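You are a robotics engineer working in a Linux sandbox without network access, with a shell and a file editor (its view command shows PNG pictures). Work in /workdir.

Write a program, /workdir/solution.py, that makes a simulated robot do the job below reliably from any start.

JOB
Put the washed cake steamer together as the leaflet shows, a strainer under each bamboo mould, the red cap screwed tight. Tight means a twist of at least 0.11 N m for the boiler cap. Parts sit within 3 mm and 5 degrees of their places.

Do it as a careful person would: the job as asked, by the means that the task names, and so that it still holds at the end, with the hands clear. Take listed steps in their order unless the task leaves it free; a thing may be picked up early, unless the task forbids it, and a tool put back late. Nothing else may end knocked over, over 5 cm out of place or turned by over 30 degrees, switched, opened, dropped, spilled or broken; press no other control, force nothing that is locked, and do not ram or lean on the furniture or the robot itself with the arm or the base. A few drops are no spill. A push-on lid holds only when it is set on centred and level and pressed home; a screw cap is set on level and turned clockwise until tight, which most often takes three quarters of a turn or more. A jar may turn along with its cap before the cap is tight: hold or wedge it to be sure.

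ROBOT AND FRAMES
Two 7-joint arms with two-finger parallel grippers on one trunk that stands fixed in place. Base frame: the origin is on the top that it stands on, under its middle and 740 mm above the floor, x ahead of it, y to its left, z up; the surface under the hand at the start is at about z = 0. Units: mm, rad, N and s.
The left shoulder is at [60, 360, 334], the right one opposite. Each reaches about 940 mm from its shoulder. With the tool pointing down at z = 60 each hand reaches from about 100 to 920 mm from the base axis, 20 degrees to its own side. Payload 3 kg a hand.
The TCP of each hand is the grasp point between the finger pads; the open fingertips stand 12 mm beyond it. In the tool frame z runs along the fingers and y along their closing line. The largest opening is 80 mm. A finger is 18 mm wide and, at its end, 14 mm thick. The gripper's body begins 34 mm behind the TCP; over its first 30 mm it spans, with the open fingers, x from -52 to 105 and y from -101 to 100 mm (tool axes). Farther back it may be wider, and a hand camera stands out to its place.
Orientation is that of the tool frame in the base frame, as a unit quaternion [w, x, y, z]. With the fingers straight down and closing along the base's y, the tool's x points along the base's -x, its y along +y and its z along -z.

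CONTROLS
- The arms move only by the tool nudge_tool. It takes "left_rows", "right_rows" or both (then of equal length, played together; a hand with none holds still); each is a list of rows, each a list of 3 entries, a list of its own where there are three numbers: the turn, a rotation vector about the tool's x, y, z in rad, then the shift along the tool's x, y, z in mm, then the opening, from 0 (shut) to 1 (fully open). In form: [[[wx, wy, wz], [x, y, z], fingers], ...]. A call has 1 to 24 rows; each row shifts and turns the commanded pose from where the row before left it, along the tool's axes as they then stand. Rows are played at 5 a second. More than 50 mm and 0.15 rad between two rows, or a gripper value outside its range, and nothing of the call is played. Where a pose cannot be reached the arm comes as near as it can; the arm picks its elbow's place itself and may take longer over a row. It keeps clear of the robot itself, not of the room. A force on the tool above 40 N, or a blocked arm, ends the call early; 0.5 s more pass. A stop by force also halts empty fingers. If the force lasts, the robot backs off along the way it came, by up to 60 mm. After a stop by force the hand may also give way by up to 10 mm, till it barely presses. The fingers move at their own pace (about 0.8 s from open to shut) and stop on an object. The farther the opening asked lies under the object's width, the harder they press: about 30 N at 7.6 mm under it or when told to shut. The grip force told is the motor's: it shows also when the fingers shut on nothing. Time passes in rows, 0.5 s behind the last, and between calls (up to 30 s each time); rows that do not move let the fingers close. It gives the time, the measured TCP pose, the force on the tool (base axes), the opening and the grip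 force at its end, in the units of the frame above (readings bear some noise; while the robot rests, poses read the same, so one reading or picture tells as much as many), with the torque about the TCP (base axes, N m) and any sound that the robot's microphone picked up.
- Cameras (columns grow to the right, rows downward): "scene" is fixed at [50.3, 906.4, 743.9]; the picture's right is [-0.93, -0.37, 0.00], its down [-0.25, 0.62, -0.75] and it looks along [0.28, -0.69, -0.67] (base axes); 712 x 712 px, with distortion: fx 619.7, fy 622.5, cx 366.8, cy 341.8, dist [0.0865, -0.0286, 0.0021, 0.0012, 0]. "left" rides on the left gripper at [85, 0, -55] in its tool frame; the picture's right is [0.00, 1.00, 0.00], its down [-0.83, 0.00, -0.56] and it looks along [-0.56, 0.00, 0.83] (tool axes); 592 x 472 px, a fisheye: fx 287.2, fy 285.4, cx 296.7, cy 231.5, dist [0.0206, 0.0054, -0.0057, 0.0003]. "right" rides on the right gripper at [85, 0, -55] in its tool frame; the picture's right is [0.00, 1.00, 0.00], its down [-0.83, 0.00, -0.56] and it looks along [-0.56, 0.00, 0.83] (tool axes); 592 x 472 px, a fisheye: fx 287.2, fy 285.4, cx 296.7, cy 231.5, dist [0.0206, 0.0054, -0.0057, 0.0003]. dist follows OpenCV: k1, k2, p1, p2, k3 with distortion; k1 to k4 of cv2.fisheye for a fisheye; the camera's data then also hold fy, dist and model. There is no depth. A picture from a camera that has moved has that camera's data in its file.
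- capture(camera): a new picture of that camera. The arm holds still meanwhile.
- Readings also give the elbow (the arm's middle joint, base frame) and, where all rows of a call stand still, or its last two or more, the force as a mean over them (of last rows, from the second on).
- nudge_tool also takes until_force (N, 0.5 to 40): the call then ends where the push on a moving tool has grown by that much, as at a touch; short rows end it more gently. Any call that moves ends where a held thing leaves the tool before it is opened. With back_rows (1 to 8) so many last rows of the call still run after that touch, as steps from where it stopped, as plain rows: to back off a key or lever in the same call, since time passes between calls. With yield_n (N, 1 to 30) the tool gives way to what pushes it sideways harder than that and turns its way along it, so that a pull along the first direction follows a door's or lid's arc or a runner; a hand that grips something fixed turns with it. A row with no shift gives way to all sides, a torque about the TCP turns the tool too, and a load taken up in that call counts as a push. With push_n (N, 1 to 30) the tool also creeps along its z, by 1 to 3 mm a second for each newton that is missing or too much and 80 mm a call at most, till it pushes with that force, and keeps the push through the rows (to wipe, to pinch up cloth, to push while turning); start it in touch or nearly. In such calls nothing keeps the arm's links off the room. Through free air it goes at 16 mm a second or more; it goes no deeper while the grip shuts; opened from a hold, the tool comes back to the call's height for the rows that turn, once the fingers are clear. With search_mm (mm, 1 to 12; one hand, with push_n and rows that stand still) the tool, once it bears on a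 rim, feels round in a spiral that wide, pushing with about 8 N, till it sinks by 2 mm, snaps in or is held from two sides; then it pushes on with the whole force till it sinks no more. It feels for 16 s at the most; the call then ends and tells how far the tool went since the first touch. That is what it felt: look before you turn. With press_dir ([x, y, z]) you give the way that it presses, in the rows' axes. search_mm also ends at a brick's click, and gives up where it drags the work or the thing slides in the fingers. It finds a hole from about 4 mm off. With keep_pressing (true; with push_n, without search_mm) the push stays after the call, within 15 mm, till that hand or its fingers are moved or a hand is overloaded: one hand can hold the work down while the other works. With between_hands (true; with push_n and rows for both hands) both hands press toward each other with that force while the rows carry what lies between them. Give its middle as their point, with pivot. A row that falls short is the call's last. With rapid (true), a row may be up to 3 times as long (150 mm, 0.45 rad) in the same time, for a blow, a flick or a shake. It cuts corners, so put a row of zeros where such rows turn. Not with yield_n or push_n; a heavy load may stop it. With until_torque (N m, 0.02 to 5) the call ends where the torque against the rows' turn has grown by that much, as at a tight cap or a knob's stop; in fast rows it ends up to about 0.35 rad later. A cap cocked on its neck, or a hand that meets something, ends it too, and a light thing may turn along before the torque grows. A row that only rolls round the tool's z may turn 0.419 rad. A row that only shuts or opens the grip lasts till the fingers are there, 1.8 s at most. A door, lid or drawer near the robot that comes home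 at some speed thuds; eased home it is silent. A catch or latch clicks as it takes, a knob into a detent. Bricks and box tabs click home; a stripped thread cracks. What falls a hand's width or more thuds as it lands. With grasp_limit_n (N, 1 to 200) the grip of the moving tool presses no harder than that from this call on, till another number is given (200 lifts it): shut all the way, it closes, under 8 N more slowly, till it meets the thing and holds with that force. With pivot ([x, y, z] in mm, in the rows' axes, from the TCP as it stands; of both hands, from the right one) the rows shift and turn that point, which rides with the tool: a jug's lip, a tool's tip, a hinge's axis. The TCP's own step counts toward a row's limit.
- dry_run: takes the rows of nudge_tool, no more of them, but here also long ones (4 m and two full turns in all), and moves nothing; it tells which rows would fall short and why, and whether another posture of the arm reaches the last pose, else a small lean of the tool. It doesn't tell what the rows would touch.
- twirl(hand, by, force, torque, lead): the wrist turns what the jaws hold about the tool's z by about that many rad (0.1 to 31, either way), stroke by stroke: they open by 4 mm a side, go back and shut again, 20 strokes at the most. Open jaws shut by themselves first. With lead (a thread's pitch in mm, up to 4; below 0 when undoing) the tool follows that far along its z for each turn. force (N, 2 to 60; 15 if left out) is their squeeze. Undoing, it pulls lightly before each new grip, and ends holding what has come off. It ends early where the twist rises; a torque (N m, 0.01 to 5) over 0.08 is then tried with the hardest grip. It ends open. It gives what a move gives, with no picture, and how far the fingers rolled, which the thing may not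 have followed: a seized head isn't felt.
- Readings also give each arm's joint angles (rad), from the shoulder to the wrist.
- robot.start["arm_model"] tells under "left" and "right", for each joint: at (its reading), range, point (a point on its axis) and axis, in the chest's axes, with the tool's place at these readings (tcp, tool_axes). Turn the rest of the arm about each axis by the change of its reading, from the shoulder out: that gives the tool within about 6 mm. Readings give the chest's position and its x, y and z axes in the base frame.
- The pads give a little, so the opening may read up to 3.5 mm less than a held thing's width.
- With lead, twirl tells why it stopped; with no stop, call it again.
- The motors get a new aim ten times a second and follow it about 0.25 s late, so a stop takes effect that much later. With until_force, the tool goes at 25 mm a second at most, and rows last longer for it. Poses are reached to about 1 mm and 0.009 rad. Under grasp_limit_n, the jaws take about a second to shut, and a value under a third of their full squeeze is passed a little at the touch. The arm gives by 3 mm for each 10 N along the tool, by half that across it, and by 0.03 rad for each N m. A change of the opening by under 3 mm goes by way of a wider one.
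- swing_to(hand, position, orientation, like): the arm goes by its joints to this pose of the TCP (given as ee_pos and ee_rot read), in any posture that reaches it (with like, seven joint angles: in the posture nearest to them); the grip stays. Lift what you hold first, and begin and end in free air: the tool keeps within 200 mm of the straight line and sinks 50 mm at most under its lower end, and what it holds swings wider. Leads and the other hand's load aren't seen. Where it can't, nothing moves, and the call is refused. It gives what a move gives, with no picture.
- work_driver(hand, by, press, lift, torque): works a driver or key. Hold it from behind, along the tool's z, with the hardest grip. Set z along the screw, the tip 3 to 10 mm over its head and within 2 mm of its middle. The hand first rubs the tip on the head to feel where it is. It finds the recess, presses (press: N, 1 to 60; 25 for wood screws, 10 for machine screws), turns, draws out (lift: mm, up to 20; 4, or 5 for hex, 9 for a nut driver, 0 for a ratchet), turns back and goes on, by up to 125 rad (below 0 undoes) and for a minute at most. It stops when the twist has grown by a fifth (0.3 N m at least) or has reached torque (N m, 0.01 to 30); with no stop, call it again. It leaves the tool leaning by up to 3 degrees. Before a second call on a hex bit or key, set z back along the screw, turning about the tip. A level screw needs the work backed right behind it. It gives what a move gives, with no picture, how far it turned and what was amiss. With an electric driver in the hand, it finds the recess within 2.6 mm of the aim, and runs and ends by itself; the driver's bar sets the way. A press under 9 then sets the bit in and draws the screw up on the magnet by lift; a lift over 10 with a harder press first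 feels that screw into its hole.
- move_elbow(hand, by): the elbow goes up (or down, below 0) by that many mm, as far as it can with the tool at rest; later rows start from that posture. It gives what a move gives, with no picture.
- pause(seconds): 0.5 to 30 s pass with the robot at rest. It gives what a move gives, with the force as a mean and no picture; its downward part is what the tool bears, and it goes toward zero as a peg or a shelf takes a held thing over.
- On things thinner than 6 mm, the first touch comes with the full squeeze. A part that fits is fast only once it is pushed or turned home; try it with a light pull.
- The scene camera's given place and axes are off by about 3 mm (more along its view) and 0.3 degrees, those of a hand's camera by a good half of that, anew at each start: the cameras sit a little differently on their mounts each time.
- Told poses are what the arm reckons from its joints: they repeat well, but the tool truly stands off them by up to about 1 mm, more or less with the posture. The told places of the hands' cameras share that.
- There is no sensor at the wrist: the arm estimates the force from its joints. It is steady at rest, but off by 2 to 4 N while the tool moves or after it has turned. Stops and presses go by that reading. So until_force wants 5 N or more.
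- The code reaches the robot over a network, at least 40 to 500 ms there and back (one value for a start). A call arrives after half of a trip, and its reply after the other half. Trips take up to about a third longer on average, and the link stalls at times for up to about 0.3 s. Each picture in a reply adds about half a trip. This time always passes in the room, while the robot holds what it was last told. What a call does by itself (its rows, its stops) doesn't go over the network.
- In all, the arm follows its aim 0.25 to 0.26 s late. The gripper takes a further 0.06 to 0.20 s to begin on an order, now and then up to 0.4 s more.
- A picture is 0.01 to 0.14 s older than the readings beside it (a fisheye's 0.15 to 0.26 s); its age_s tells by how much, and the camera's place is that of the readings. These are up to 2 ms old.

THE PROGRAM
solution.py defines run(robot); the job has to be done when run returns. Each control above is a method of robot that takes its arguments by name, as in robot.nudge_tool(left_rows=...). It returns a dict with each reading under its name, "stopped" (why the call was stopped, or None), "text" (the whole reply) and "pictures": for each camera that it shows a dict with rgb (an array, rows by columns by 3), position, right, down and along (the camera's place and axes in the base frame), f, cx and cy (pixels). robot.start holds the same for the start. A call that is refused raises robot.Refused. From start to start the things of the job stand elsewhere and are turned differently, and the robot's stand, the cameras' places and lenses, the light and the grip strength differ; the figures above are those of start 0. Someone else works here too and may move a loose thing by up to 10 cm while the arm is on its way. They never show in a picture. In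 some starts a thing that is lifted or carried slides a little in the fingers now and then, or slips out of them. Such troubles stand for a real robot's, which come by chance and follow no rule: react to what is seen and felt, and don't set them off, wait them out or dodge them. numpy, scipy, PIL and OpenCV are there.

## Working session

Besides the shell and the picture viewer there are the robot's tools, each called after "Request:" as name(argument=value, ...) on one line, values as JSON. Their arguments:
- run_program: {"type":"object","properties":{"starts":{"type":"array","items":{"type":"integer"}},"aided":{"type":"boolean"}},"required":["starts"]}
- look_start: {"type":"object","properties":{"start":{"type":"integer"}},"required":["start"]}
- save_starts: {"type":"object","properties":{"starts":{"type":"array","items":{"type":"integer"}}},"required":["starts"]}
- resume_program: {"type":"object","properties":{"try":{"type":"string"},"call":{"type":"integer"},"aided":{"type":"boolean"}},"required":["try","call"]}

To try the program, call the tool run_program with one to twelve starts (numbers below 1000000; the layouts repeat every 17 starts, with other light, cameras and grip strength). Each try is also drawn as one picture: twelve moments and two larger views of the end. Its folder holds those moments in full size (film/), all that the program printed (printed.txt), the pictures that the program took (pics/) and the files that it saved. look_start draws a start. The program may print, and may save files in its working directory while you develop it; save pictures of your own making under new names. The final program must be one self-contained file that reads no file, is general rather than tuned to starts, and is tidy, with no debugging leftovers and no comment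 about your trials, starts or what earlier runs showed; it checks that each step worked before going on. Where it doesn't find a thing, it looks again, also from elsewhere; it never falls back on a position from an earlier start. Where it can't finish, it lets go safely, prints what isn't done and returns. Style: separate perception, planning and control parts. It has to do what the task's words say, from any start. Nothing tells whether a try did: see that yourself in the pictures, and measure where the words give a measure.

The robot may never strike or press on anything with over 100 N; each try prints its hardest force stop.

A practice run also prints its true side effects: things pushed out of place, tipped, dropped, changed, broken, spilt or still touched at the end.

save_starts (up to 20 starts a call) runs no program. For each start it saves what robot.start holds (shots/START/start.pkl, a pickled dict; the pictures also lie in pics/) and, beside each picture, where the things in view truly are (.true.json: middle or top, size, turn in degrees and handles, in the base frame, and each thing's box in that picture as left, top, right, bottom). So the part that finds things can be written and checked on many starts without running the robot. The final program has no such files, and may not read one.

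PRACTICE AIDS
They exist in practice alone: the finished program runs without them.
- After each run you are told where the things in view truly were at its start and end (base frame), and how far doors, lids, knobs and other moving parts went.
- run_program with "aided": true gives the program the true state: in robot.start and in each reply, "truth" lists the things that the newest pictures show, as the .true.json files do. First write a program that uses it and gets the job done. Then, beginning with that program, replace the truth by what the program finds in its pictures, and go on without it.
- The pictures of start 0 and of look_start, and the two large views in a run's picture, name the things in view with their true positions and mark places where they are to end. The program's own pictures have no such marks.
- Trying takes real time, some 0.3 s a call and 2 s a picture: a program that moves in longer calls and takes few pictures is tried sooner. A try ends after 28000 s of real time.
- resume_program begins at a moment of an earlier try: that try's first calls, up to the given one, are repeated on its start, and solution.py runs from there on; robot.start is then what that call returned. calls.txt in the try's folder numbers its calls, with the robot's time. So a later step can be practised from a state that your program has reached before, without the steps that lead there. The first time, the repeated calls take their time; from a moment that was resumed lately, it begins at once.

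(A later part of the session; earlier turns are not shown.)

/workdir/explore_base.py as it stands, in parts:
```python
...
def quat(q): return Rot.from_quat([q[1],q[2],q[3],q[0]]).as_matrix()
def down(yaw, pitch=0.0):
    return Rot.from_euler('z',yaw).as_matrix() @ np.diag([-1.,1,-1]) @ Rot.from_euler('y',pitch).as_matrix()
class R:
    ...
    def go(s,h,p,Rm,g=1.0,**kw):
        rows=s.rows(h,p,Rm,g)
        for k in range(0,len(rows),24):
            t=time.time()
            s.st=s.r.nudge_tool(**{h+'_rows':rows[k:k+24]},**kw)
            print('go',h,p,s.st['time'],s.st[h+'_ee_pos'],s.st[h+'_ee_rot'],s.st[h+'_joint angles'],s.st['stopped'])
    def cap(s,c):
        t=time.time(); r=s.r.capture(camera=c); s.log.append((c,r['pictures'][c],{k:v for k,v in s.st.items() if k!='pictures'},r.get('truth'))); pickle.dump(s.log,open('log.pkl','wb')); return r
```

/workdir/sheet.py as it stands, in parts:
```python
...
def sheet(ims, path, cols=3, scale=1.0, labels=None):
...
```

```bash
cd /workdir; cp explore_base.py solution.py; cat >> solution.py <<'EOF'

def short(st,h): 
    return ' | '.join(l for l in st['text'].split('\n') if not l.startswith(('chest','left' if h=='right' else 'right')) and 'elbow' not in l)
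def run(robot):
    r=R(robot)
    def nud(h,rows,**kw):
        r.st=robot.nudge_tool(**{h+'_rows':rows},**kw); print('  nud',kw,short(r.st,h),r.st['stopped'])
    def truth(name,h):
        t=r.cap(h)['truth']; print('   TRUTH',[(x['centre'],x['yaw'],x['tilt'],x['foot_top_z']) for x in t if x['name']==name])
    Z=[0,0,0]
    r.go('left',(430,300,300),down(0))
    h='right'
    r.go(h,(327,-268,120),down(0),0.7)
    r.go(h,(327,-268,18),down(0),0.7)
    nud(h,[[Z,Z,0.0]])
    r.go(h,(327,-268,170),down(0),0)
    r.go(h,(335,-75,165),down(0),0); truth('boiler cap',h)
    r.go(h,(335,-75,135),down(0),0)
    nud(h,[[Z,[0,0,3],0.0]]*14,until_force=6); truth('boiler cap',h)
    r.st=robot.twirl(hand=h,by=12.0,force=20,torque=0.2,lead=3); print(short(r.st,h)); truth('boiler cap',h)
    r.go(h,(335,-75,200),down(0),1); truth('boiler cap',h)
    r.go(h,(380,-300,280),down(0),1)
    h='left'
    y=np.radians(9)
    r.go(h,(376,348,120),down(y),0.7)
    r.go(h,(376,348,38),down(y),0.7)
    nud(h,[[Z,Z,0.0]])
    r.go(h,(376,348,170),down(y),0); truth('nozzle plate',h)
    r.go(h,(335,60,170),down(-np.pi/2),0); truth('nozzle plate',h)
    r.go(h,(335,60,140),down(-np.pi/2),0)
    nud(h,[[Z,[0,0,3],0.0]]*12,until_force=6); truth('nozzle plate',h)
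    nud(h,[[Z,Z,0.7]])
    r.go(h,(335,60,220),down(-np.pi/2),1); truth('nozzle plate',h)
    r.go(h,(335,100,220),down(0),1); truth('nozzle plate',h)
    r.go(h,(400,300,300),down(0),1)
    h='right'
    r.go(h,(250,-150,260),down(0),0.7)
    r.go(h,(189,-57,160),down(0),0.7)
    r.go(h,(189,-57,15),down(0),0.7)
    nud(h,[[Z,Z,0.0]])
    r.go(h,(189,-57,180),down(0),0)
    r.go(h,(293,2,170),down(0),0); truth('steam strainer',h)
    r.go(h,(293,2,135),down(0),0)
    nud(h,[[Z,[0,0,3],0.0]]*12,until_force=6); truth('steam strainer',h)
    nud(h,[[Z,Z,0.6]])
    r.go(h,(293,2,200),down(0),1); truth('steam strainer',h)
    r.go(h,(395,-383,200),down(0),1)
    r.go(h,(395,-383,62),down(0),1)
    nud(h,[[Z,Z,0.0]])
    r.go(h,(395,-383,230),down(0),0)
    r.go(h,(293,2,230),down(0),0); truth('bamboo mould',h)
    r.go(h,(293,2,185),down(0),0); truth('bamboo mould',h)
    nud(h,[[Z,[0,0,3],0.0]]*14,until_force=6); truth('bamboo mould',h)
    nud(h,[[Z,Z,0.9]])
    r.go(h,(293,2,240),down(0),1); truth('bamboo mould',h)
    q=r.st['right_joint angles']
    for pos,like in [((400,-300,300),[0.1,-0.3,0,2.4,0,1.0,0.1]),((400,-300,300),[0.8,-0.3,-0.7,2.4,0,1.0,0.1]),((450,-500,200),None),((700,0,150),None)]:
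        try:
            t=time.time(); t0=r.st['time']
            r.st=robot.swing_to(hand=h,position=list(pos),orientation=[0,0,1,0],**({'like':like} if like else {})); print('swing',time.time()-t,r.st['time']-t0,short(r.st,h))
        except robot.Refused as e: print('refused',e)
EOF
```

```text
(no output)
```

Request:
run_program(starts=[4], aided=true)

```text
start 4: the program ran to its end; ended at 146 s after 61 calls; force stops 2, the hardest at 76 N; side effects: none; picture: runs/005_start4/film.png
truly, at the start (base frame, mm): nozzle plate middle [376.0, 348.0, 26.0], turned -171.0 degrees; steam strainer middle [300.0, 206.0, 14.0], turned -138.0 degrees; bamboo mould middle [282.0, -437.0, 42.0], turned -7.0 degrees; steam strainer middle [216.0, 349.0, 14.0], turned -34.0 degrees; bamboo mould middle [395.0, -383.0, 42.0], turned -115.0 degrees; steam strainer middle [175.0, 413.0, 14.0], turned -78.0 degrees; bamboo mould middle [379.0, -177.0, 42.0], turned 155.0 degrees; steam strainer middle [189.0, -57.0, 10.0], turned 23.0 degrees; bamboo mould middle [199.0, -234.0, 42.0], turned 174.0 degrees; boiler cap middle [327.0, -268.0, 13.0], turned 167.0 degrees; steamer leaflet middle [638.0, 30.0, 133.0], turned -89.0 degrees; steamer boiler middle [335.0, 25.0, 57.0], turned -90.0 degrees; mould tray middle [326.0, -307.0, 7.0], turned -93.0 degrees
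truly, at the end (base frame, mm): nozzle plate middle [335.0, 60.0, 113.0], turned 89.0 degrees; steam strainer middle [300.0, 206.0, 14.0], turned -138.0 degrees; bamboo mould middle [282.0, -437.0, 42.0], turned -7.0 degrees; steam strainer middle [216.0, 349.0, 14.0], turned -34.0 degrees; bamboo mould middle [290.0, 3.0, 140.0], turned -115.0 degrees; steam strainer middle [175.0, 413.0, 14.0], turned -78.0 degrees; bamboo mould middle [379.0, -177.0, 42.0], turned 155.0 degrees; steam strainer middle [291.0, 3.0, 112.0], turned 25.0 degrees; bamboo mould middle [199.0, -234.0, 42.0], turned 174.0 degrees; boiler cap middle [325.0, -75.0, 113.0], turned -163.0 degrees; nozzle tray middle [336.0, 350.0, 7.0], turned -86.0 degrees; steamer leaflet middle [648.0, 39.0, 133.0], turned -87.0 degrees; steamer boiler middle [329.0, 25.0, 57.0], turned -92.0 degrees; mould tray middle [326.0, -307.0, 7.0], turned -93.0 degrees
11, 0.33] | right joints allow a turn about the tool's z of: [1.745, -4.538] None
go right (293, 2, 240) 135.7 [293.1, 1.9, 241.1] [0.002, -0.003, 1.0, -0.002] [-0.319, -0.763, 1.283, 2.508, 0.841, 1.084, 0.375] None
   TRUTH [([282.0, -437.0, 42.0], -7.0, 0, [4.0, 79.0]), ([290.0, 3.0, 140.0], -115.0, 3, [101.0, 179.0]), ([379.0, -177.0, 42.0], 155.0, 0, [4.0, 79.0]), ([199.0, -234.0, 42.0], 174.0, 0, [4.0, 79.0])]
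swing 1.9906258583068848 3.1000000000000227 time: 138.8 | right_ee_pos: [400.2, -300.2, 299.8] | right_ee_rot: [0.001, -0.001, 1.0, 0.002] | right_wrist_force: [0.1, -0.2, 0.1] | right_ft_torque: [-0.07, 0.09, -0.13] | right_width: 80.0 | right_gripper_force: 0.1 | right_joint angles: [-0.106, -0.627, 0.272, 2.733, 0.19, 1.025, 0.016]
swing 2.129891872406006 3.299999999999983 time: 142.1 | right_ee_pos: [398.6, -303.5, 309.5] | right_ee_rot: [0.005, 0.003, 1.0, -0.001] | right_wrist_force: [0.1, -0.5, 0.9] | right_ft_torque: [-0.01, -0.12, -0.03] | right_width: 80.0 | right_gripper_force: 0.1 | right_joint angles: [0.325, -0.639, -0.154, 2.728, -0.11, 1.038, 0.265] | the right forearm leant on something, up to 147 N | hardest press of base, trunk or arm so far: 84 N | stops so far: 1 | stopped (right hand): the arm was blocked (forearm on something outside); the commanded pose is now the measured one
swing 1.112297534942627 1.700000000000017 time: 143.8 | right_ee_pos: [452.6, -438.0, 229.9] | right_ee_rot: [-0.002, -0.005, 1.0, 0.013] | right_wrist_force: [-0.3, 1.3, 0.9] | right_ft_torque: [-0.02, -0.05, -0.08] | right_width: 80.0 | right_gripper_force: 0.1 | right_joint angles: [0.152, -0.304, -0.368, 2.669, -0.119, 0.77, -0.124] | hardest press of base, trunk or arm so far: 84 N | stops so far: 2, the hardest at 76 N | stopped (right hand): the force on the tool passed its limit at 76 N (the readings are from after the stop); the commanded pose is now the measured one
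swing 3.323882579803467 2.3999999999999773 time: 146.2 | right_ee_pos: [671.3, -235.4, 228.0] | right_ee_rot: [0.003, 0.007, 0.999, -0.032] | right_wrist_force: [-0.7, 0.8, 2.8] | right_ft_torque: [-0.21, -0.13, -0.02] | right_width: 80.0 | right_gripper_force: 0.0 | right_joint angles: [0.407, 0.346, -0.208, 1.888, 0.007, 0.923, 0.222] | hardest press of base, trunk or arm so far: 84 N | stops so far: 3, the hardest at 76 N | stopped (right hand): the force on the tool passed its limit at 40 N (the readings are from after the stop); the commanded pose is now the measured one
```

```bash
cd /workdir; cut -c1-700 runs/005_start4/printed.txt; python3 -c "
import pickle; from sheet import *
L=pickle.load(open('runs/005_start4/log.pkl','rb'))
sheet([l[1]['rgb'] for l in L],'my/a.png',cols=4)
"
```

```text
go left (430, 300, 300) 3.3 [431.4, 299.3, 299.6] [-0.001, 0.0, 1.0, 0.001] [0.295, -0.496, -0.131, 2.651, -0.075, 0.984, 0.223] None
go right (327, -268, 120) 6.0 [326.6, -267.7, 120.0] [0.0, -0.001, 1.0, -0.002] [-0.52, -0.515, 1.168, 3.019, 0.984, 0.572, -0.309] None
go right (327, -268, 18) 8.0 [326.9, -267.7, 17.9] [0.0, 0.002, 1.0, 0.003] [-1.34, -0.648, 2.131, 2.829, 1.695, 0.545, -0.812] None
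  nud {} time: 9.4 | right_ee_pos: [326.9, -267.7, 18.2] | right_ee_rot: [0.0, 0.002, 1.0, 0.003] | right_wrist_force: [1.1, 0.7, 0.7] | right_mean force: [1.0, 0.57, 0.48] | right_ft_torque: [-0.13, 0.08, 0.07] | right_width: 35.4 | right_gripper_force: 31.2 | right_joint angles: [-1.339, -0.648, 2.129, 2.829, 1.693, 0.545, -0.81] | right joints allow a turn about the tool's z of: [2.793, -2.793] None
go right (327, -268, 170) 11.2 [326.8, -268.0, 169.9] [-0.001, 0.003, 1.0, 0.0] [-0.503, -0.881, 1.103, 2.998, 1.007, 0.955, -0.34] None
go right (335, -75, 165) 13.0 [334.4, -74.7, 164.7] [0.0, -0.003, 1.0, 0.0] [-0.553, -0.808, 1.466, 2.646, 1.068, 0.963, 0.058] None
   TRUTH [([335.0, -75.0, 159.0], 167.0, 0, [150.0, 169.0])]
go right (335, -75, 135) 14.4 [334.9, -75.5, 135.5] [-0.001, -0.002, 1.0, 0.001] [-0.635, -0.773, 1.588, 2.646, 1.131, 0.883, 0.024] None
  nud {'until_force': 6} time: 16.4 | right_ee_pos: [335.0, -75.1, 123.2] | right_ee_rot: [0.0, -0.002, 1.0, 0.002] | right_wrist_force: [0.9, -1.2, 0.6] | right_ft_torque: [0.0, 0.17, 0.1] | right_width: 35.4 | right_gripper_force: 30.5 | right_joint angles: [-0.672, -0.778, 1.642, 2.641, 1.175, 0.864, 0.002] | right joints allow a turn about the tool's z of: [1.571, -5.236] | stopped in row 6 (right hand): the force on the tool changed by as much as was asked; the commanded pose now lies on the row's line, as far along as the tool got stopped in row 6 (right hand): the force on the tool changed by as much as was asked; the commanded pose now lies on the row's line, as far along as the tool
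   TRUTH [([336.0, -75.0, 118.0], 167.0, 0, [109.0, 127.0])]
time: 68.9 | right_ee_pos: [326.7, -70.7, 122.2] | right_ee_rot: [0.001, -0.274, 0.962, 0.002] | right_wrist_force: [2.0, -1.5, -1.1] | right_mean force: [1.96, -2.18, -1.91] | right_ft_torque: [0.13, 0.13, 0.04] | right_width: 54.5 | right_gripper_force: 0.1 | right_joint angles: [-0.679, -0.194, 1.599, 2.731, 0.473, 0.443, -0.068] | fingers rolled: 12.008 | strokes: 5
   TRUTH [([325.0, -75.0, 113.0], -163.0, 0, [104.0, 122.0])]
go right (335, -75, 200) 71.1 [335.1, -74.3, 200.4] [-0.001, 0.001, 1.0, 0.003] [-0.305, -0.525, 1.175, 2.67, 0.693, 0.82, 0.3] None
   TRUTH [([325.0, -75.0, 113.0], -163.0, 0, [104.0, 122.0])]
go right (380, -300, 280) 73.8 [380.8, -300.3, 281.7] [0.0, -0.002, 1.0, 0.001] [-0.417, -0.771, 0.604, 2.794, 0.469, 1.072, -0.199] None
go left (376, 348, 120) 75.7 [375.7, 348.4, 119.5] [0.0, -0.079, 0.997, 0.0] [0.192, -0.195, -0.19, 2.99, -0.108, 0.347, 0.267] None
go left (376, 348, 38) 77.9 [375.4, 348.5, 38.2] [0.0, -0.079, 0.997, 0.0] [0.131, 0.194, -0.019, 2.934, 0.274, 0.016, -0.003] None
  nud {} time: 79.3 | left_ee_pos: [375.6, 348.4, 38.3] | left_ee_rot: [0.0, -0.079, 0.997, 0.0] | left_wrist_force: [3.6, -1.1, -0.7] | left_mean force: [3.55, -0.96, -0.3] | left_ft_torque: [0.04, 0.47, -0.04] | left_width: 27.3 | left_gripper_force: 31.5 | left_joint angles: [0.131, 0.194, -0.019, 2.932, 0.274, 0.016, -0.003] | left joints allow a turn about the tool's z of: [4.712, -2.618] None
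go left (376, 348, 170) 81.1 [375.5, 348.9, 169.5] [-0.001, -0.079, 0.997, 0.0] [0.262, -0.41, -0.281, 2.974, -0.204, 0.576, 0.333] None
   TRUTH [([376.0, 349.0, 157.0], -171.0, 0, [135.0, 180.0])]
go left (335, 60, 170) 85.3 [334.3, 58.9, 168.9] [0.0, 0.709, 0.705, 0.003] [0.963, -0.117, -0.134, 2.697, -0.038, 0.562, -0.714] None
   TRUTH [([335.0, 59.0, 157.0], 90.0, 0, [134.0, 179.0])]
go left (335, 60, 140) 86.8 [335.2, 61.2, 140.4] [0.001, 0.705, 0.709, -0.004] [0.963, -0.037, -0.14, 2.709, 0.005, 0.466, -0.745] None
  nud {'until_force': 6} time: 88.8 | left_ee_pos: [335.5, 60.1, 128.9] | left_ee_rot: [0.002, 0.705, 0.709, -0.002] | left_wrist_force: [-1.3, 1.4, -1.8] | left_ft_torque: [-0.1, 0.03, -0.07] | left_width: 27.3 | left_gripper_force: 30.3 | left_joint angles: [0.963, 0.002, -0.134, 2.709, 0.007, 0.428, -0.744] | left joints allow a turn about the tool's z of: [2.793, -2.793] | stopped in row 6 (left hand): the force on the tool changed by as much as was asked; the commanded pose now lies on the row's line, as far along as the tool got stopped in row 6 (left hand): the force on the tool changed by as much as was asked; the commanded pose now lies on the row's line, as far along as the tool go
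   TRUTH [([336.0, 60.0, 117.0], 90.0, 1, [93.0, 141.0])]
  nud {} time: 90.9 | left_ee_pos: [335.6, 60.0, 129.2] | left_ee_rot: [0.003, 0.705, 0.709, -0.001] | left_wrist_force: [-1.5, 1.4, -0.1] | left_mean force: [-1.47, 1.55, -0.49] | left_ft_torque: [-0.15, 0.01, 0.01] | left_width: 56.3 | left_gripper_force: 0.1 | left_joint angles: [0.963, 0.0, -0.134, 2.709, 0.007, 0.426, -0.744] | left joints allow a turn about the tool's z of: [2.793, -2.793] None
go left (335, 60, 220) 93.0 [335.6, 59.9, 219.9] [-0.003, 0.708, 0.706, -0.002] [0.941, -0.243, -0.119, 2.66, -0.037, 0.728, -0.721] None
   TRUTH [([334.0, 61.0, 113.0], 89.0, 3, [87.0, 139.0])]
go left (335, 100, 220) 97.1 [334.7, 99.9, 219.5] [0.0, -0.001, 1.0, -0.001] [0.668, -0.337, 0.096, 2.752, 0.049, 0.723, 0.724] None
   TRUTH [([334.0, 61.0, 113.0], 89.0, 3, [87.0, 139.0])]
go left (400, 300, 300) 99.6 [399.6, 299.8, 301.3] [0.0, 0.001, 1.0, -0.003] [0.436, -0.628, -0.258, 2.731, -0.169, 1.028, 0.312] None
go right (250, -150, 260) 101.4 [249.6, -150.1, 260.3] [0.0, 0.0, 1.0, -0.003] [0.042, -1.094, 0.833, 2.906, 0.757, 1.26, 0.227] None
go right (189, -57, 160) 103.0 [188.9, -56.4, 160.4] [-0.002, 0.001, 1.0, 0.003] [0.056, -0.873, 1.325, 2.845, 1.121, 0.977, 0.401] None
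go right (189, -57, 15) 104.6 [190.0, -57.0, 15.4] [0.0, 0.0, 1.0, 0.001] [-0.585, -0.73, 2.133, 2.71, 1.592, 0.6, 0.091] None
  nud {} time: 106.7 | right_ee_pos: [190.0, -57.0, 15.3] | right_ee_rot: [0.0, 0.0, 1.0, 0.001] | right_wrist_force: [1.7, -1.2, 0.0] | right_mean force: [1.57, -1.23, 0.0] | right_ft_torque: [0.01, 0.12, 0.04] | right_width: 31.0 | right_gripper_force: 31.2 | right_joint angles: [-0.585, -0.731, 2.133, 2.71, 1.593, 0.6, 0.091] | right joints allow a turn about the tool's z of: [1.92, -0.873] None
go right (189, -57, 180) 108.5 [188.2, -57.5, 180.3] [0.002, 0.0, 1.0, -0.001] [0.168, -0.798, 1.178, 2.857, 0.962, 0.932, 0.497] None
go right (293, 2, 170) 110.2 [293.0, 3.0, 169.5] [-0.002, 0.0, 1.0, -0.001] [-0.457, -0.55, 1.525, 2.562, 0.819, 0.798, 0.417] None
   TRUTH [([300.0, 206.0, 14.0], -138.0, 0, [4.0, 23.0]), ([216.0, 349.0, 14.0], -34.0, 0, [4.0, 23.0]), ([175.0, 413.0, 14.0], -78.0, 0, [4.0, 23.0]), ([292.0, 3.0, 164.0], 23.0, 0, [154.0, 173.0])]
go right (293, 2, 135) 111.6 [293.3, 2.4, 135.3] [0.002, -0.001, 1.0, 0.002] [-0.606, -0.517, 1.712, 2.571, 0.876, 0.688, 0.384] None
  nud {'until_force': 6} time: 113.3 | right_ee_pos: [292.7, 2.3, 126.6] | right_ee_rot: [0.002, -0.001, 1.0, 0.001] | right_wrist_force: [-0.1, -1.0, 0.1] | right_ft_torque: [0.1, -0.09, -0.13] | right_width: 31.0 | right_gripper_force: 31.1 | right_joint angles: [-0.644, -0.518, 1.761, 2.567, 0.894, 0.672, 0.374] | right joints allow a turn about the tool's z of: [1.745, -4.538] | stopped in row 4 (right hand): the force on the tool changed by as much as was asked; the commanded pose now lies on the row's line, as far along as the tool got stopped in row 4 (right hand): the force on the tool changed by as much as was asked; the commanded pose now lies on the row's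 line, as far along as the
   TRUTH [([300.0, 206.0, 14.0], -138.0, 0, [4.0, 23.0]), ([216.0, 349.0, 14.0], -34.0, 0, [4.0, 23.0]), ([175.0, 413.0, 14.0], -78.0, 0, [4.0, 23.0]), ([292.0, 2.0, 121.0], 23.0, 1, [111.0, 131.0])]
  nud {} time: 115.3 | right_ee_pos: [293.7, 2.1, 126.6] | right_ee_rot: [0.002, -0.001, 1.0, 0.001] | right_wrist_force: [0.4, -1.1, -0.2] | right_mean force: [0.25, -1.11, -0.22] | right_ft_torque: [0.02, 0.03, -0.15] | right_width: 48.1 | right_gripper_force: 0.1 | right_joint angles: [-0.649, -0.518, 1.763, 2.566, 0.894, 0.672, 0.372] | right joints allow a turn about the tool's z of: [1.745, -4.538] None
go right (293, 2, 200) 116.5 [292.9, 2.1, 201.3] [0.0, 0.0, 1.0, 0.001] [-0.337, -0.574, 1.372, 2.555, 0.768, 0.874, 0.445] None
   TRUTH [([300.0, 206.0, 14.0], -138.0, 0, [4.0, 23.0]), ([216.0, 349.0, 14.0], -34.0, 0, [4.0, 23.0]), ([175.0, 413.0, 14.0], -78.0, 0, [4.0, 23.0]), ([290.0, 4.0, 112.0], 23.0, 3, [101.0, 122.0])]
go right (395, -383, 200) 119.8 [393.7, -383.2, 199.6] [-0.002, -0.001, 1.0, 0.001] [-0.651, -0.518, 0.672, 2.878, 0.475, 0.745, -0.414] None
go right (395, -383, 62) 121.6 [397.0, -383.0, 62.1] [0.003, 0.001, 1.0, -0.003] [-0.84, 0.157, 0.616, 2.868, -0.606, 0.168, 0.37] None
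  nud {} time: 123.7 | right_ee_pos: [396.1, -382.8, 61.9] | right_ee_rot: [0.003, 0.001, 1.0, -0.002] | right_wrist_force: [0.6, -0.5, -0.3] | right_mean force: [0.89, -0.36, -0.22] | right_ft_torque: [-0.08, 0.01, -0.22] | right_width: 44.4 | right_gripper_force: 30.7 | right_joint angles: [-0.841, 0.157, 0.616, 2.871, -0.606, 0.164, 0.367] | right joints allow a turn about the tool's z of: [2.967, -4.538] None
go right (395, -383, 230) 125.8 [395.1, -382.8, 229.6] [-0.003, -0.002, 1.0, 0.001] [-0.71, -0.632, 0.707, 2.838, 0.518, 0.887, -0.457] None
go right (293, 2, 230) 128.6 [294.2, 1.5, 229.4] [0.001, 0.002, 1.0, 0.001] [-0.342, -0.754, 1.318, 2.519, 0.866, 1.056, 0.367] None
   TRUTH [([282.0, -437.0, 42.0], -7.0, 0, [4.0, 79.0]), ([294.0, 1.0, 209.0], -115.0, 0, [172.0, 247.0]), ([379.0, -177.0, 42.0], 155.0, 0, [4.0, 79.0]), ([199.0, -234.0, 42.0], 174.0, 0, [4.0, 79.0])]
go right (293, 2, 185) 130.2 [293.7, 1.6, 185.1] [0.001, 0.002, 1.0, 0.001] [-0.429, -0.716, 1.471, 2.545, 0.939, 0.941, 0.335] None
   TRUTH [([282.0, -437.0, 42.0], -7.0, 0, [4.0, 79.0]), ([293.0, 2.0, 165.0], -115.0, 0, [127.0, 203.0]), ([379.0, -177.0, 42.0], 155.0, 0, [4.0, 79.0]), ([199.0, -234.0, 42.0], 174.0, 0, [4.0, 79.0])]
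  nud {'until_force': 6} time: 132.6 | right_ee_pos: [294.1, 2.3, 174.4] | right_ee_rot: [0.0, 0.002, 1.0, 0.002] | right_wrist_force: [-0.3, 0.1, -0.1] | right_ft_torque: [-0.06, 0.09, 0.02] | right_width: 44.4 | right_gripper_force: 30.7 | right_joint angles: [-0.459, -0.702, 1.515, 2.545, 0.955, 0.911, 0.33] | right joints allow a turn about the tool's z of: [1.745, -4.538] | stopped in row 6 (right hand): the force on the tool changed by as much as was asked; the commanded pose now lies on the row's line, as far along as the tool got stopped in row 6 (right hand): the force on the tool changed by as much as was asked; the commanded pose now lies on the row's line, as far along as the too
   TRUTH [([282.0, -437.0, 42.0], -7.0, 0, [4.0, 79.0]), ([293.0, 2.0, 154.0], -115.0, 1, [117.0, 192.0]), ([379.0, -177.0, 42.0], 155.0, 0, [4.0, 79.0]), ([199.0, -234.0, 42.0], 174.0, 0, [4.0, 79.0])]
  nud {} time: 134.5 | right_ee_pos: [294.1, 2.4, 174.3] | right_ee_rot: [0.0, 0.002, 1.0, 0.001] | right_wrist_force: [-0.2, 0.2, 0.2] | right_mean force: [-0.05, 0.11, 0.18] | right_ft_torque: [-0.14, 0.0, 0.0] | right_width: 72.5 | right_gripper_force: 0.0 | right_joint angles: [-0.461, -0.702, 1.515, 2.545, 0.955, 0.911, 0.33] | right joints allow a turn about the tool's z of: [1.745, -4.538] None
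go right (293, 2, 240) 135.7 [293.1, 1.9, 241.1] [0.002, -0.003, 1.0, -0.002] [-0.319, -0.763, 1.283, 2.508, 0.841, 1.084, 0.375] None
   TRUTH [([282.0, -437.0, 42.0], -7.0, 0, [4.0, 79.0]), ([290.0, 3.0, 140.0], -115.0, 3, [101.0, 179.0]), ([379.0, -177.0, 42.0], 155.0, 0, [4.0, 79.0]), ([199.0, -234.0, 42.0], 174.0, 0, [4.0, 79.0])]
swing 1.9906258583068848 3.1000000000000227 time: 138.8 | right_ee_pos: [400.2, -300.2, 299.8] | right_ee_rot: [0.001, -0.001, 1.0, 0.002] | right_wrist_force: [0.1, -0.2, 0.1] | right_ft_torque: [-0.07, 0.09, -0.13] | right_width: 80.0 | right_gripper_force: 0.1 | right_joint angles: [-0.106, -0.627, 0.272, 2.733, 0.19, 1.025, 0.016]
swing 2.129891872406006 3.299999999999983 time: 142.1 | right_ee_pos: [398.6, -303.5, 309.5] | right_ee_rot: [0.005, 0.003, 1.0, -0.001] | right_wrist_force: [0.1, -0.5, 0.9] | right_ft_torque: [-0.01, -0.12, -0.03] | right_width: 80.0 | right_gripper_force: 0.1 | right_joint angles: [0.325, -0.639, -0.154, 2.728, -0.11, 1.038, 0.265] | the right forearm leant on something, up to 147 N | hardest press of base, trunk or arm so far: 84 N | stops so far: 1 | stopped (right hand): the arm was blocked (forearm on something outside); the commanded pose is now the measured one
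swing 1.112297534942627 1.700000000000017 time: 143.8 | right_ee_pos: [452.6, -438.0, 229.9] | right_ee_rot: [-0.002, -0.005, 1.0, 0.013] | right_wrist_force: [-0.3, 1.3, 0.9] | right_ft_torque: [-0.02, -0.05, -0.08] | right_width: 80.0 | right_gripper_force: 0.1 | right_joint angles: [0.152, -0.304, -0.368, 2.669, -0.119, 0.77, -0.124] | hardest press of base, trunk or arm so far: 84 N | stops so far: 2, the hardest at 76 N | stopped (right hand): the force on the tool passed its limit at 76 N (the readings are from after the stop); the commanded pose is now the measured one
swing 3.323882579803467 2.3999999999999773 time: 146.2 | right_ee_pos: [671.3, -235.4, 228.0] | right_ee_rot: [0.003, 0.007, 0.999, -0.032] | right_wrist_force: [-0.7, 0.8, 2.8] | right_ft_torque: [-0.21, -0.13, -0.02] | right_width: 80.0 | right_gripper_force: 0.0 | right_joint angles: [0.407, 0.346, -0.208, 1.888, 0.007, 0.923, 0.222] | hardest press of base, trunk or arm so far: 84 N | stops so far: 3, the hardest at 76 N | stopped (right hand): the force on the tool passed its limit at 40 N (the readings are from after the stop); the commanded pose is now the measured one
```

View /workdir/my/a.png

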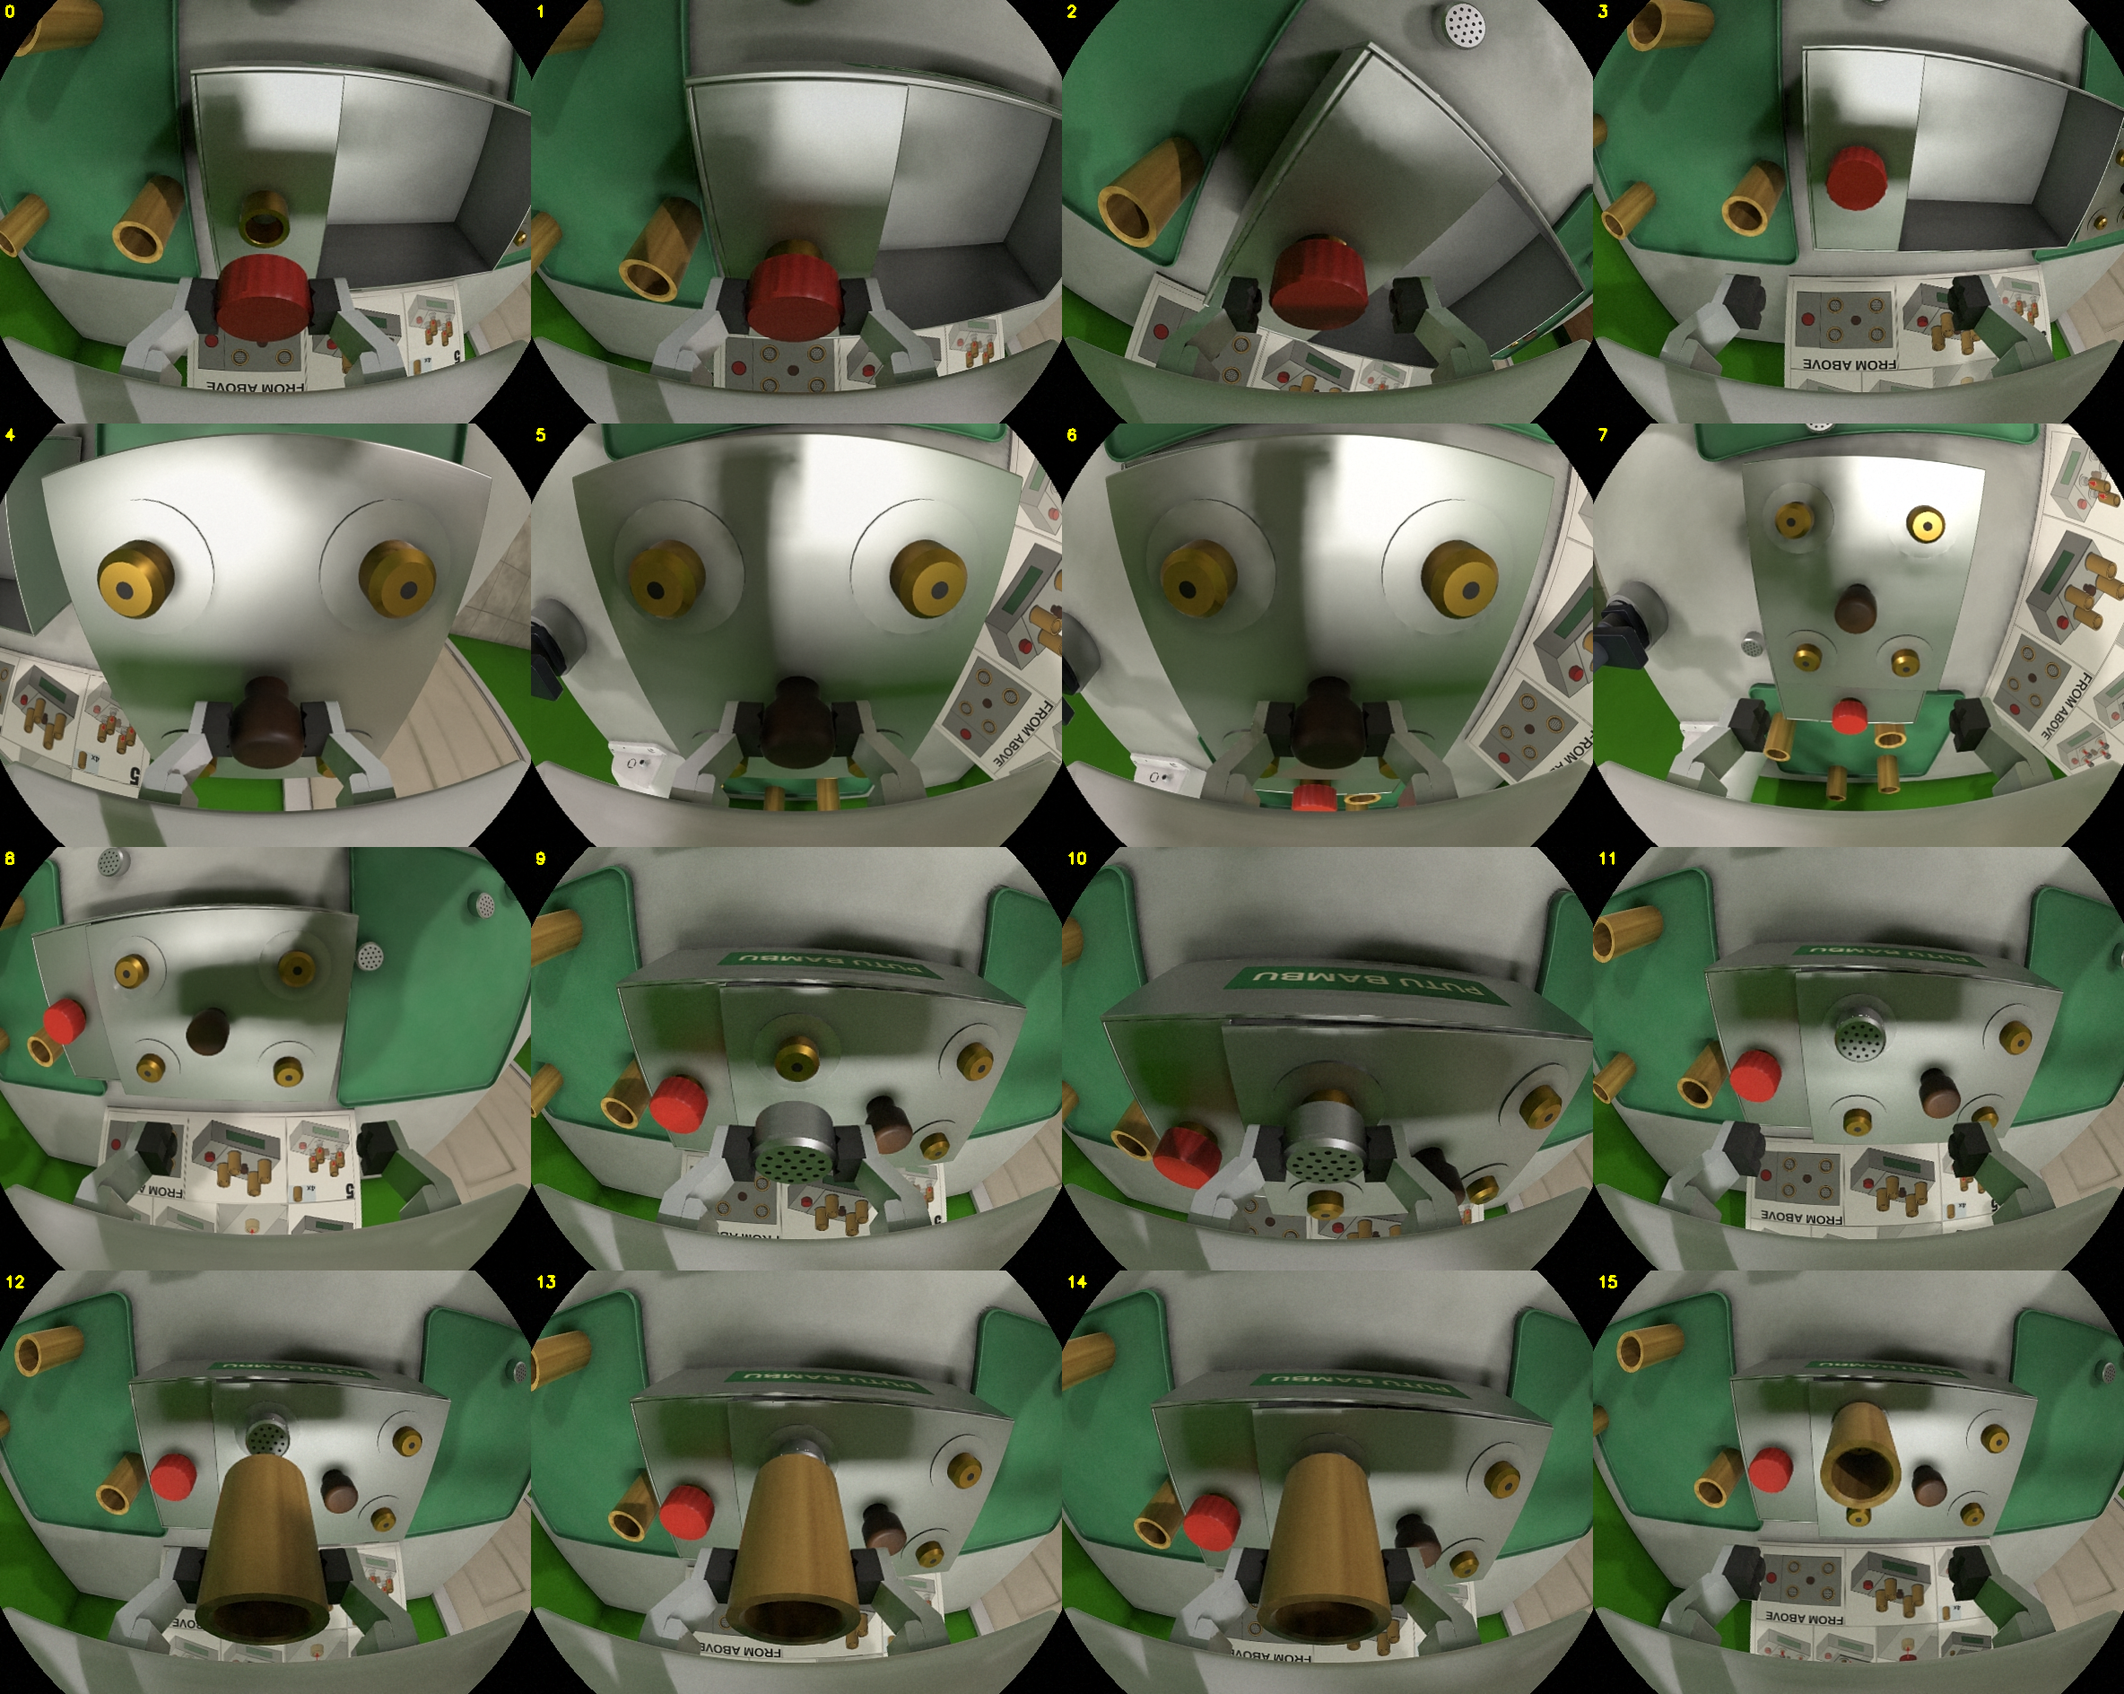

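```bash
cd /workdir; head -12 runs/005_start4/calls.txt; cp explore_base.py solution.py; cat >> solution.py <<'EOF'

def brief(st,h):
    keys=['ee_pos','wrist_force','mean force','ft_torque','width']
    extra=[l for l in st['text'].split('\n') if not l.startswith(('chest','left','right_','time','right joints'))]
    yaw=np.degrees(np.arctan2(*quat(st[h+'_ee_rot'])[:2,1][::-1]))-90
    return ' '.join(str(st.get(h+'_'+k)) for k in ['time']*0+keys)+' yaw %.1f t %.1f '%(yaw,st['time'])+' | '.join(extra)[:260]
def run(robot):
    r=R(robot); h='right'
    def nud(rows,**kw):
        r.st=robot.nudge_tool(**{h+'_rows':rows},**kw); print('nud',kw,brief(r.st,h))
        print('      TRUTH',[(x['centre'],x['yaw'],x['tilt'],x['foot_top_z']) for x in r.st['truth'] if x['name'] in('boiler cap','steamer boiler')])
    Z=[0,0,0]
    nud([[Z,Z,0.0]]*5,push_n=5)
    for k in range(5):
        nud([[[0,0,0.15],Z,0.0]]*2+[[Z,Z,0.0]]*2,push_n=4)
    for j in range(2):
        nud([[Z,Z,0.7]])
        nud([[[0,0,-0.4],Z,0.7]]*(10 if j==0 else 5))
        nud([[Z,Z,0.0]])
        for k in range(13 if j==0 else 6):
            nud([[[0,0,0.15],Z,0.0]]*2+[[Z,Z,0.0]]*2,push_n=4)
    r.cap(h)
EOF
```

```text
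1 3.3 s nudge_tool
2 6.0 s nudge_tool
3 8.0 s nudge_tool
4 9.4 s nudge_tool
5 11.2 s nudge_tool
6 13.0 s nudge_tool
7 13.3 s capture
8 14.4 s nudge_tool
9 16.4 s nudge_tool
10 16.7 s capture
11 68.9 s twirl
12 69.2 s capture
```

Request:
resume_program(try="005_start4", call=10, aided=true)

```text
start 4: the program ran to its end; ended at 70 s after 32 calls; force stops 0; side effects: filler cap is still touched; picture: runs/006_start4/film.png
truly, at the start (base frame, mm): nozzle plate middle [376.0, 348.0, 26.0], turned -171.0 degrees; steam strainer middle [300.0, 206.0, 14.0], turned -138.0 degrees; bamboo mould middle [282.0, -437.0, 42.0], turned -7.0 degrees; steam strainer middle [216.0, 349.0, 14.0], turned -34.0 degrees; bamboo mould middle [395.0, -383.0, 42.0], turned -115.0 degrees; steam strainer middle [175.0, 413.0, 14.0], turned -78.0 degrees; bamboo mould middle [379.0, -177.0, 42.0], turned 155.0 degrees; steam strainer middle [189.0, -57.0, 10.0], turned 23.0 degrees; bamboo mould middle [199.0, -234.0, 42.0], turned 174.0 degrees; boiler cap middle [327.0, -268.0, 13.0], turned 167.0 degrees; steamer leaflet middle [638.0, 30.0, 133.0], turned -89.0 degrees; steamer boiler middle [335.0, 25.0, 57.0], turned -90.0 degrees; mould tray middle [326.0, -307.0, 7.0], turned -93.0 degrees
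truly, at the end (base frame, mm): nozzle plate middle [376.0, 348.0, 26.0], turned -171.0 degrees; steam strainer middle [300.0, 206.0, 14.0], turned -138.0 degrees; bamboo mould middle [282.0, -437.0, 42.0], turned -7.0 degrees; steam strainer middle [216.0, 349.0, 14.0], turned -34.0 degrees; bamboo mould middle [395.0, -383.0, 42.0], turned -115.0 degrees; steam strainer middle [175.0, 413.0, 14.0], turned -78.0 degrees; bamboo mould middle [379.0, -177.0, 42.0], turned 155.0 degrees; steam strainer middle [189.0, -57.0, 10.0], turned 23.0 degrees; bamboo mould middle [199.0, -234.0, 42.0], turned 174.0 degrees; boiler cap middle [335.0, -75.0, 115.0], turned 114.0 degrees; steamer boiler middle [335.0, 25.0, 57.0], turned -90.0 degrees; mould tray middle [326.0, -307.0, 7.0], turned -93.0 degrees; steamer leaflet middle [638.0, 30.0, 133.0], turned -89.0 degrees; nozzle tray middle [336.0, 350.0, 7.0], turned -86.0 degrees

nud {'push_n': 4} [335.5, -76.0, 118.9] [4.2, -1.7, 3.8] [3.79, -2.06, 4.73] [-0.39, 0.09, 0.03] 36.5 yaw -62.9 t 52.6 
      TRUTH [([335.0, -75.0, 116.0], -126.0, 0, [107.0, 125.0]), ([335.0, 25.0, 57.0], -90.0, 0, [0.0, 113.0])]
nud {'push_n': 4} [335.3, -76.0, 118.8] [4.7, -1.5, 4.5] [4.56, -1.44, 4.27] [-0.14, 0.04, 0.25] 36.5 yaw -80.0 t 54.2 
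      TRUTH [([335.0, -75.0, 116.0], -143.0, 0, [107.0, 125.0]), ([335.0, 25.0, 57.0], -90.0, 0, [0.0, 113.0])]
nud {} [335.3, -76.1, 118.8] [1.5, 1.0, 0.7] [1.61, 1.02, 1.13] [-0.24, 0.05, 0.29] 56.3 yaw -80.1 t 56.1 
      TRUTH [([335.0, -75.0, 116.0], -143.0, 0, [107.0, 125.0]), ([335.0, 25.0, 57.0], -90.0, 0, [0.0, 113.0])]
nud {} [335.2, -75.6, 118.2] [0.6, -2.7, -0.7] None [0.21, 0.07, -0.02] 56.3 yaw 35.2 t 58.0 
      TRUTH [([335.0, -75.0, 116.0], -143.0, 0, [107.0, 125.0]), ([335.0, 25.0, 57.0], -90.0, 0, [0.0, 113.0])]
nud {} [335.1, -75.4, 118.2] [1.2, -3.8, -0.9] [0.85, -3.34, -0.84] [0.16, 0.07, -0.02] 36.5 yaw 34.7 t 59.4 
      TRUTH [([335.0, -75.0, 116.0], -143.0, 0, [107.0, 125.0]), ([335.0, 25.0, 57.0], -90.0, 0, [0.0, 113.0])]
nud {'push_n': 4} [335.1, -75.4, 118.1] [0.7, -1.4, 3.5] [0.51, -1.35, 3.92] [-0.02, 0.15, -0.08] 36.5 yaw 17.6 t 61.0 
      TRUTH [([335.0, -75.0, 116.0], -160.0, 0, [107.0, 125.0]), ([335.0, 25.0, 57.0], -90.0, 0, [0.0, 113.0])]
nud {'push_n': 4} [335.1, -75.4, 118.0] [0.0, -1.7, 3.7] [0.16, -1.53, 3.88] [-0.03, 0.14, -0.03] 36.5 yaw 0.1 t 62.6 
      TRUTH [([335.0, -75.0, 116.0], -178.0, 0, [107.0, 125.0]), ([335.0, 25.0, 57.0], -90.0, 0, [0.0, 113.0])]
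nud {'push_n': 4} [335.1, -75.4, 117.9] [-1.4, -1.4, 3.1] [-1.57, -1.37, 3.15] [-0.03, 0.08, 0.04] 36.5 yaw -17.0 t 64.2 
      TRUTH [([335.0, -75.0, 116.0], 165.0, 0, [107.0, 125.0]), ([335.0, 25.0, 57.0], -90.0, 0, [0.0, 113.0])]
nud {'push_n': 4} [335.2, -75.4, 117.7] [0.1, -1.0, 5.4] [0.38, -0.89, 4.25] [-0.24, 0.3, 0.15] 36.5 yaw -34.3 t 65.8 
      TRUTH [([335.0, -75.0, 115.0], 148.0, 0, [106.0, 124.0]), ([335.0, 25.0, 57.0], -90.0, 0, [0.0, 113.0])]
nud {'push_n': 4} [334.9, -75.4, 117.3] [1.2, 0.2, 3.9] [1.23, 0.2, 4.29] [-0.23, 0.13, 0.05] 36.5 yaw -51.1 t 67.4 
      TRUTH [([335.0, -75.0, 115.0], 131.0, 0, [106.0, 124.0]), ([335.0, 25.0, 57.0], -90.0, 0, [0.0, 113.0])]
nud {'push_n': 4} [334.9, -75.4, 117.1] [-1.1, -0.4, 6.7] [-1.29, -0.26, 4.58] [-0.29, -0.14, 0.22] 36.5 yaw -68.2 t 69.0 
      TRUTH [([335.0, -75.0, 115.0], 114.0, 0, [106.0, 124.0]), ([335.0, 25.0, 57.0], -90.0, 0, [0.0, 113.0])]
```

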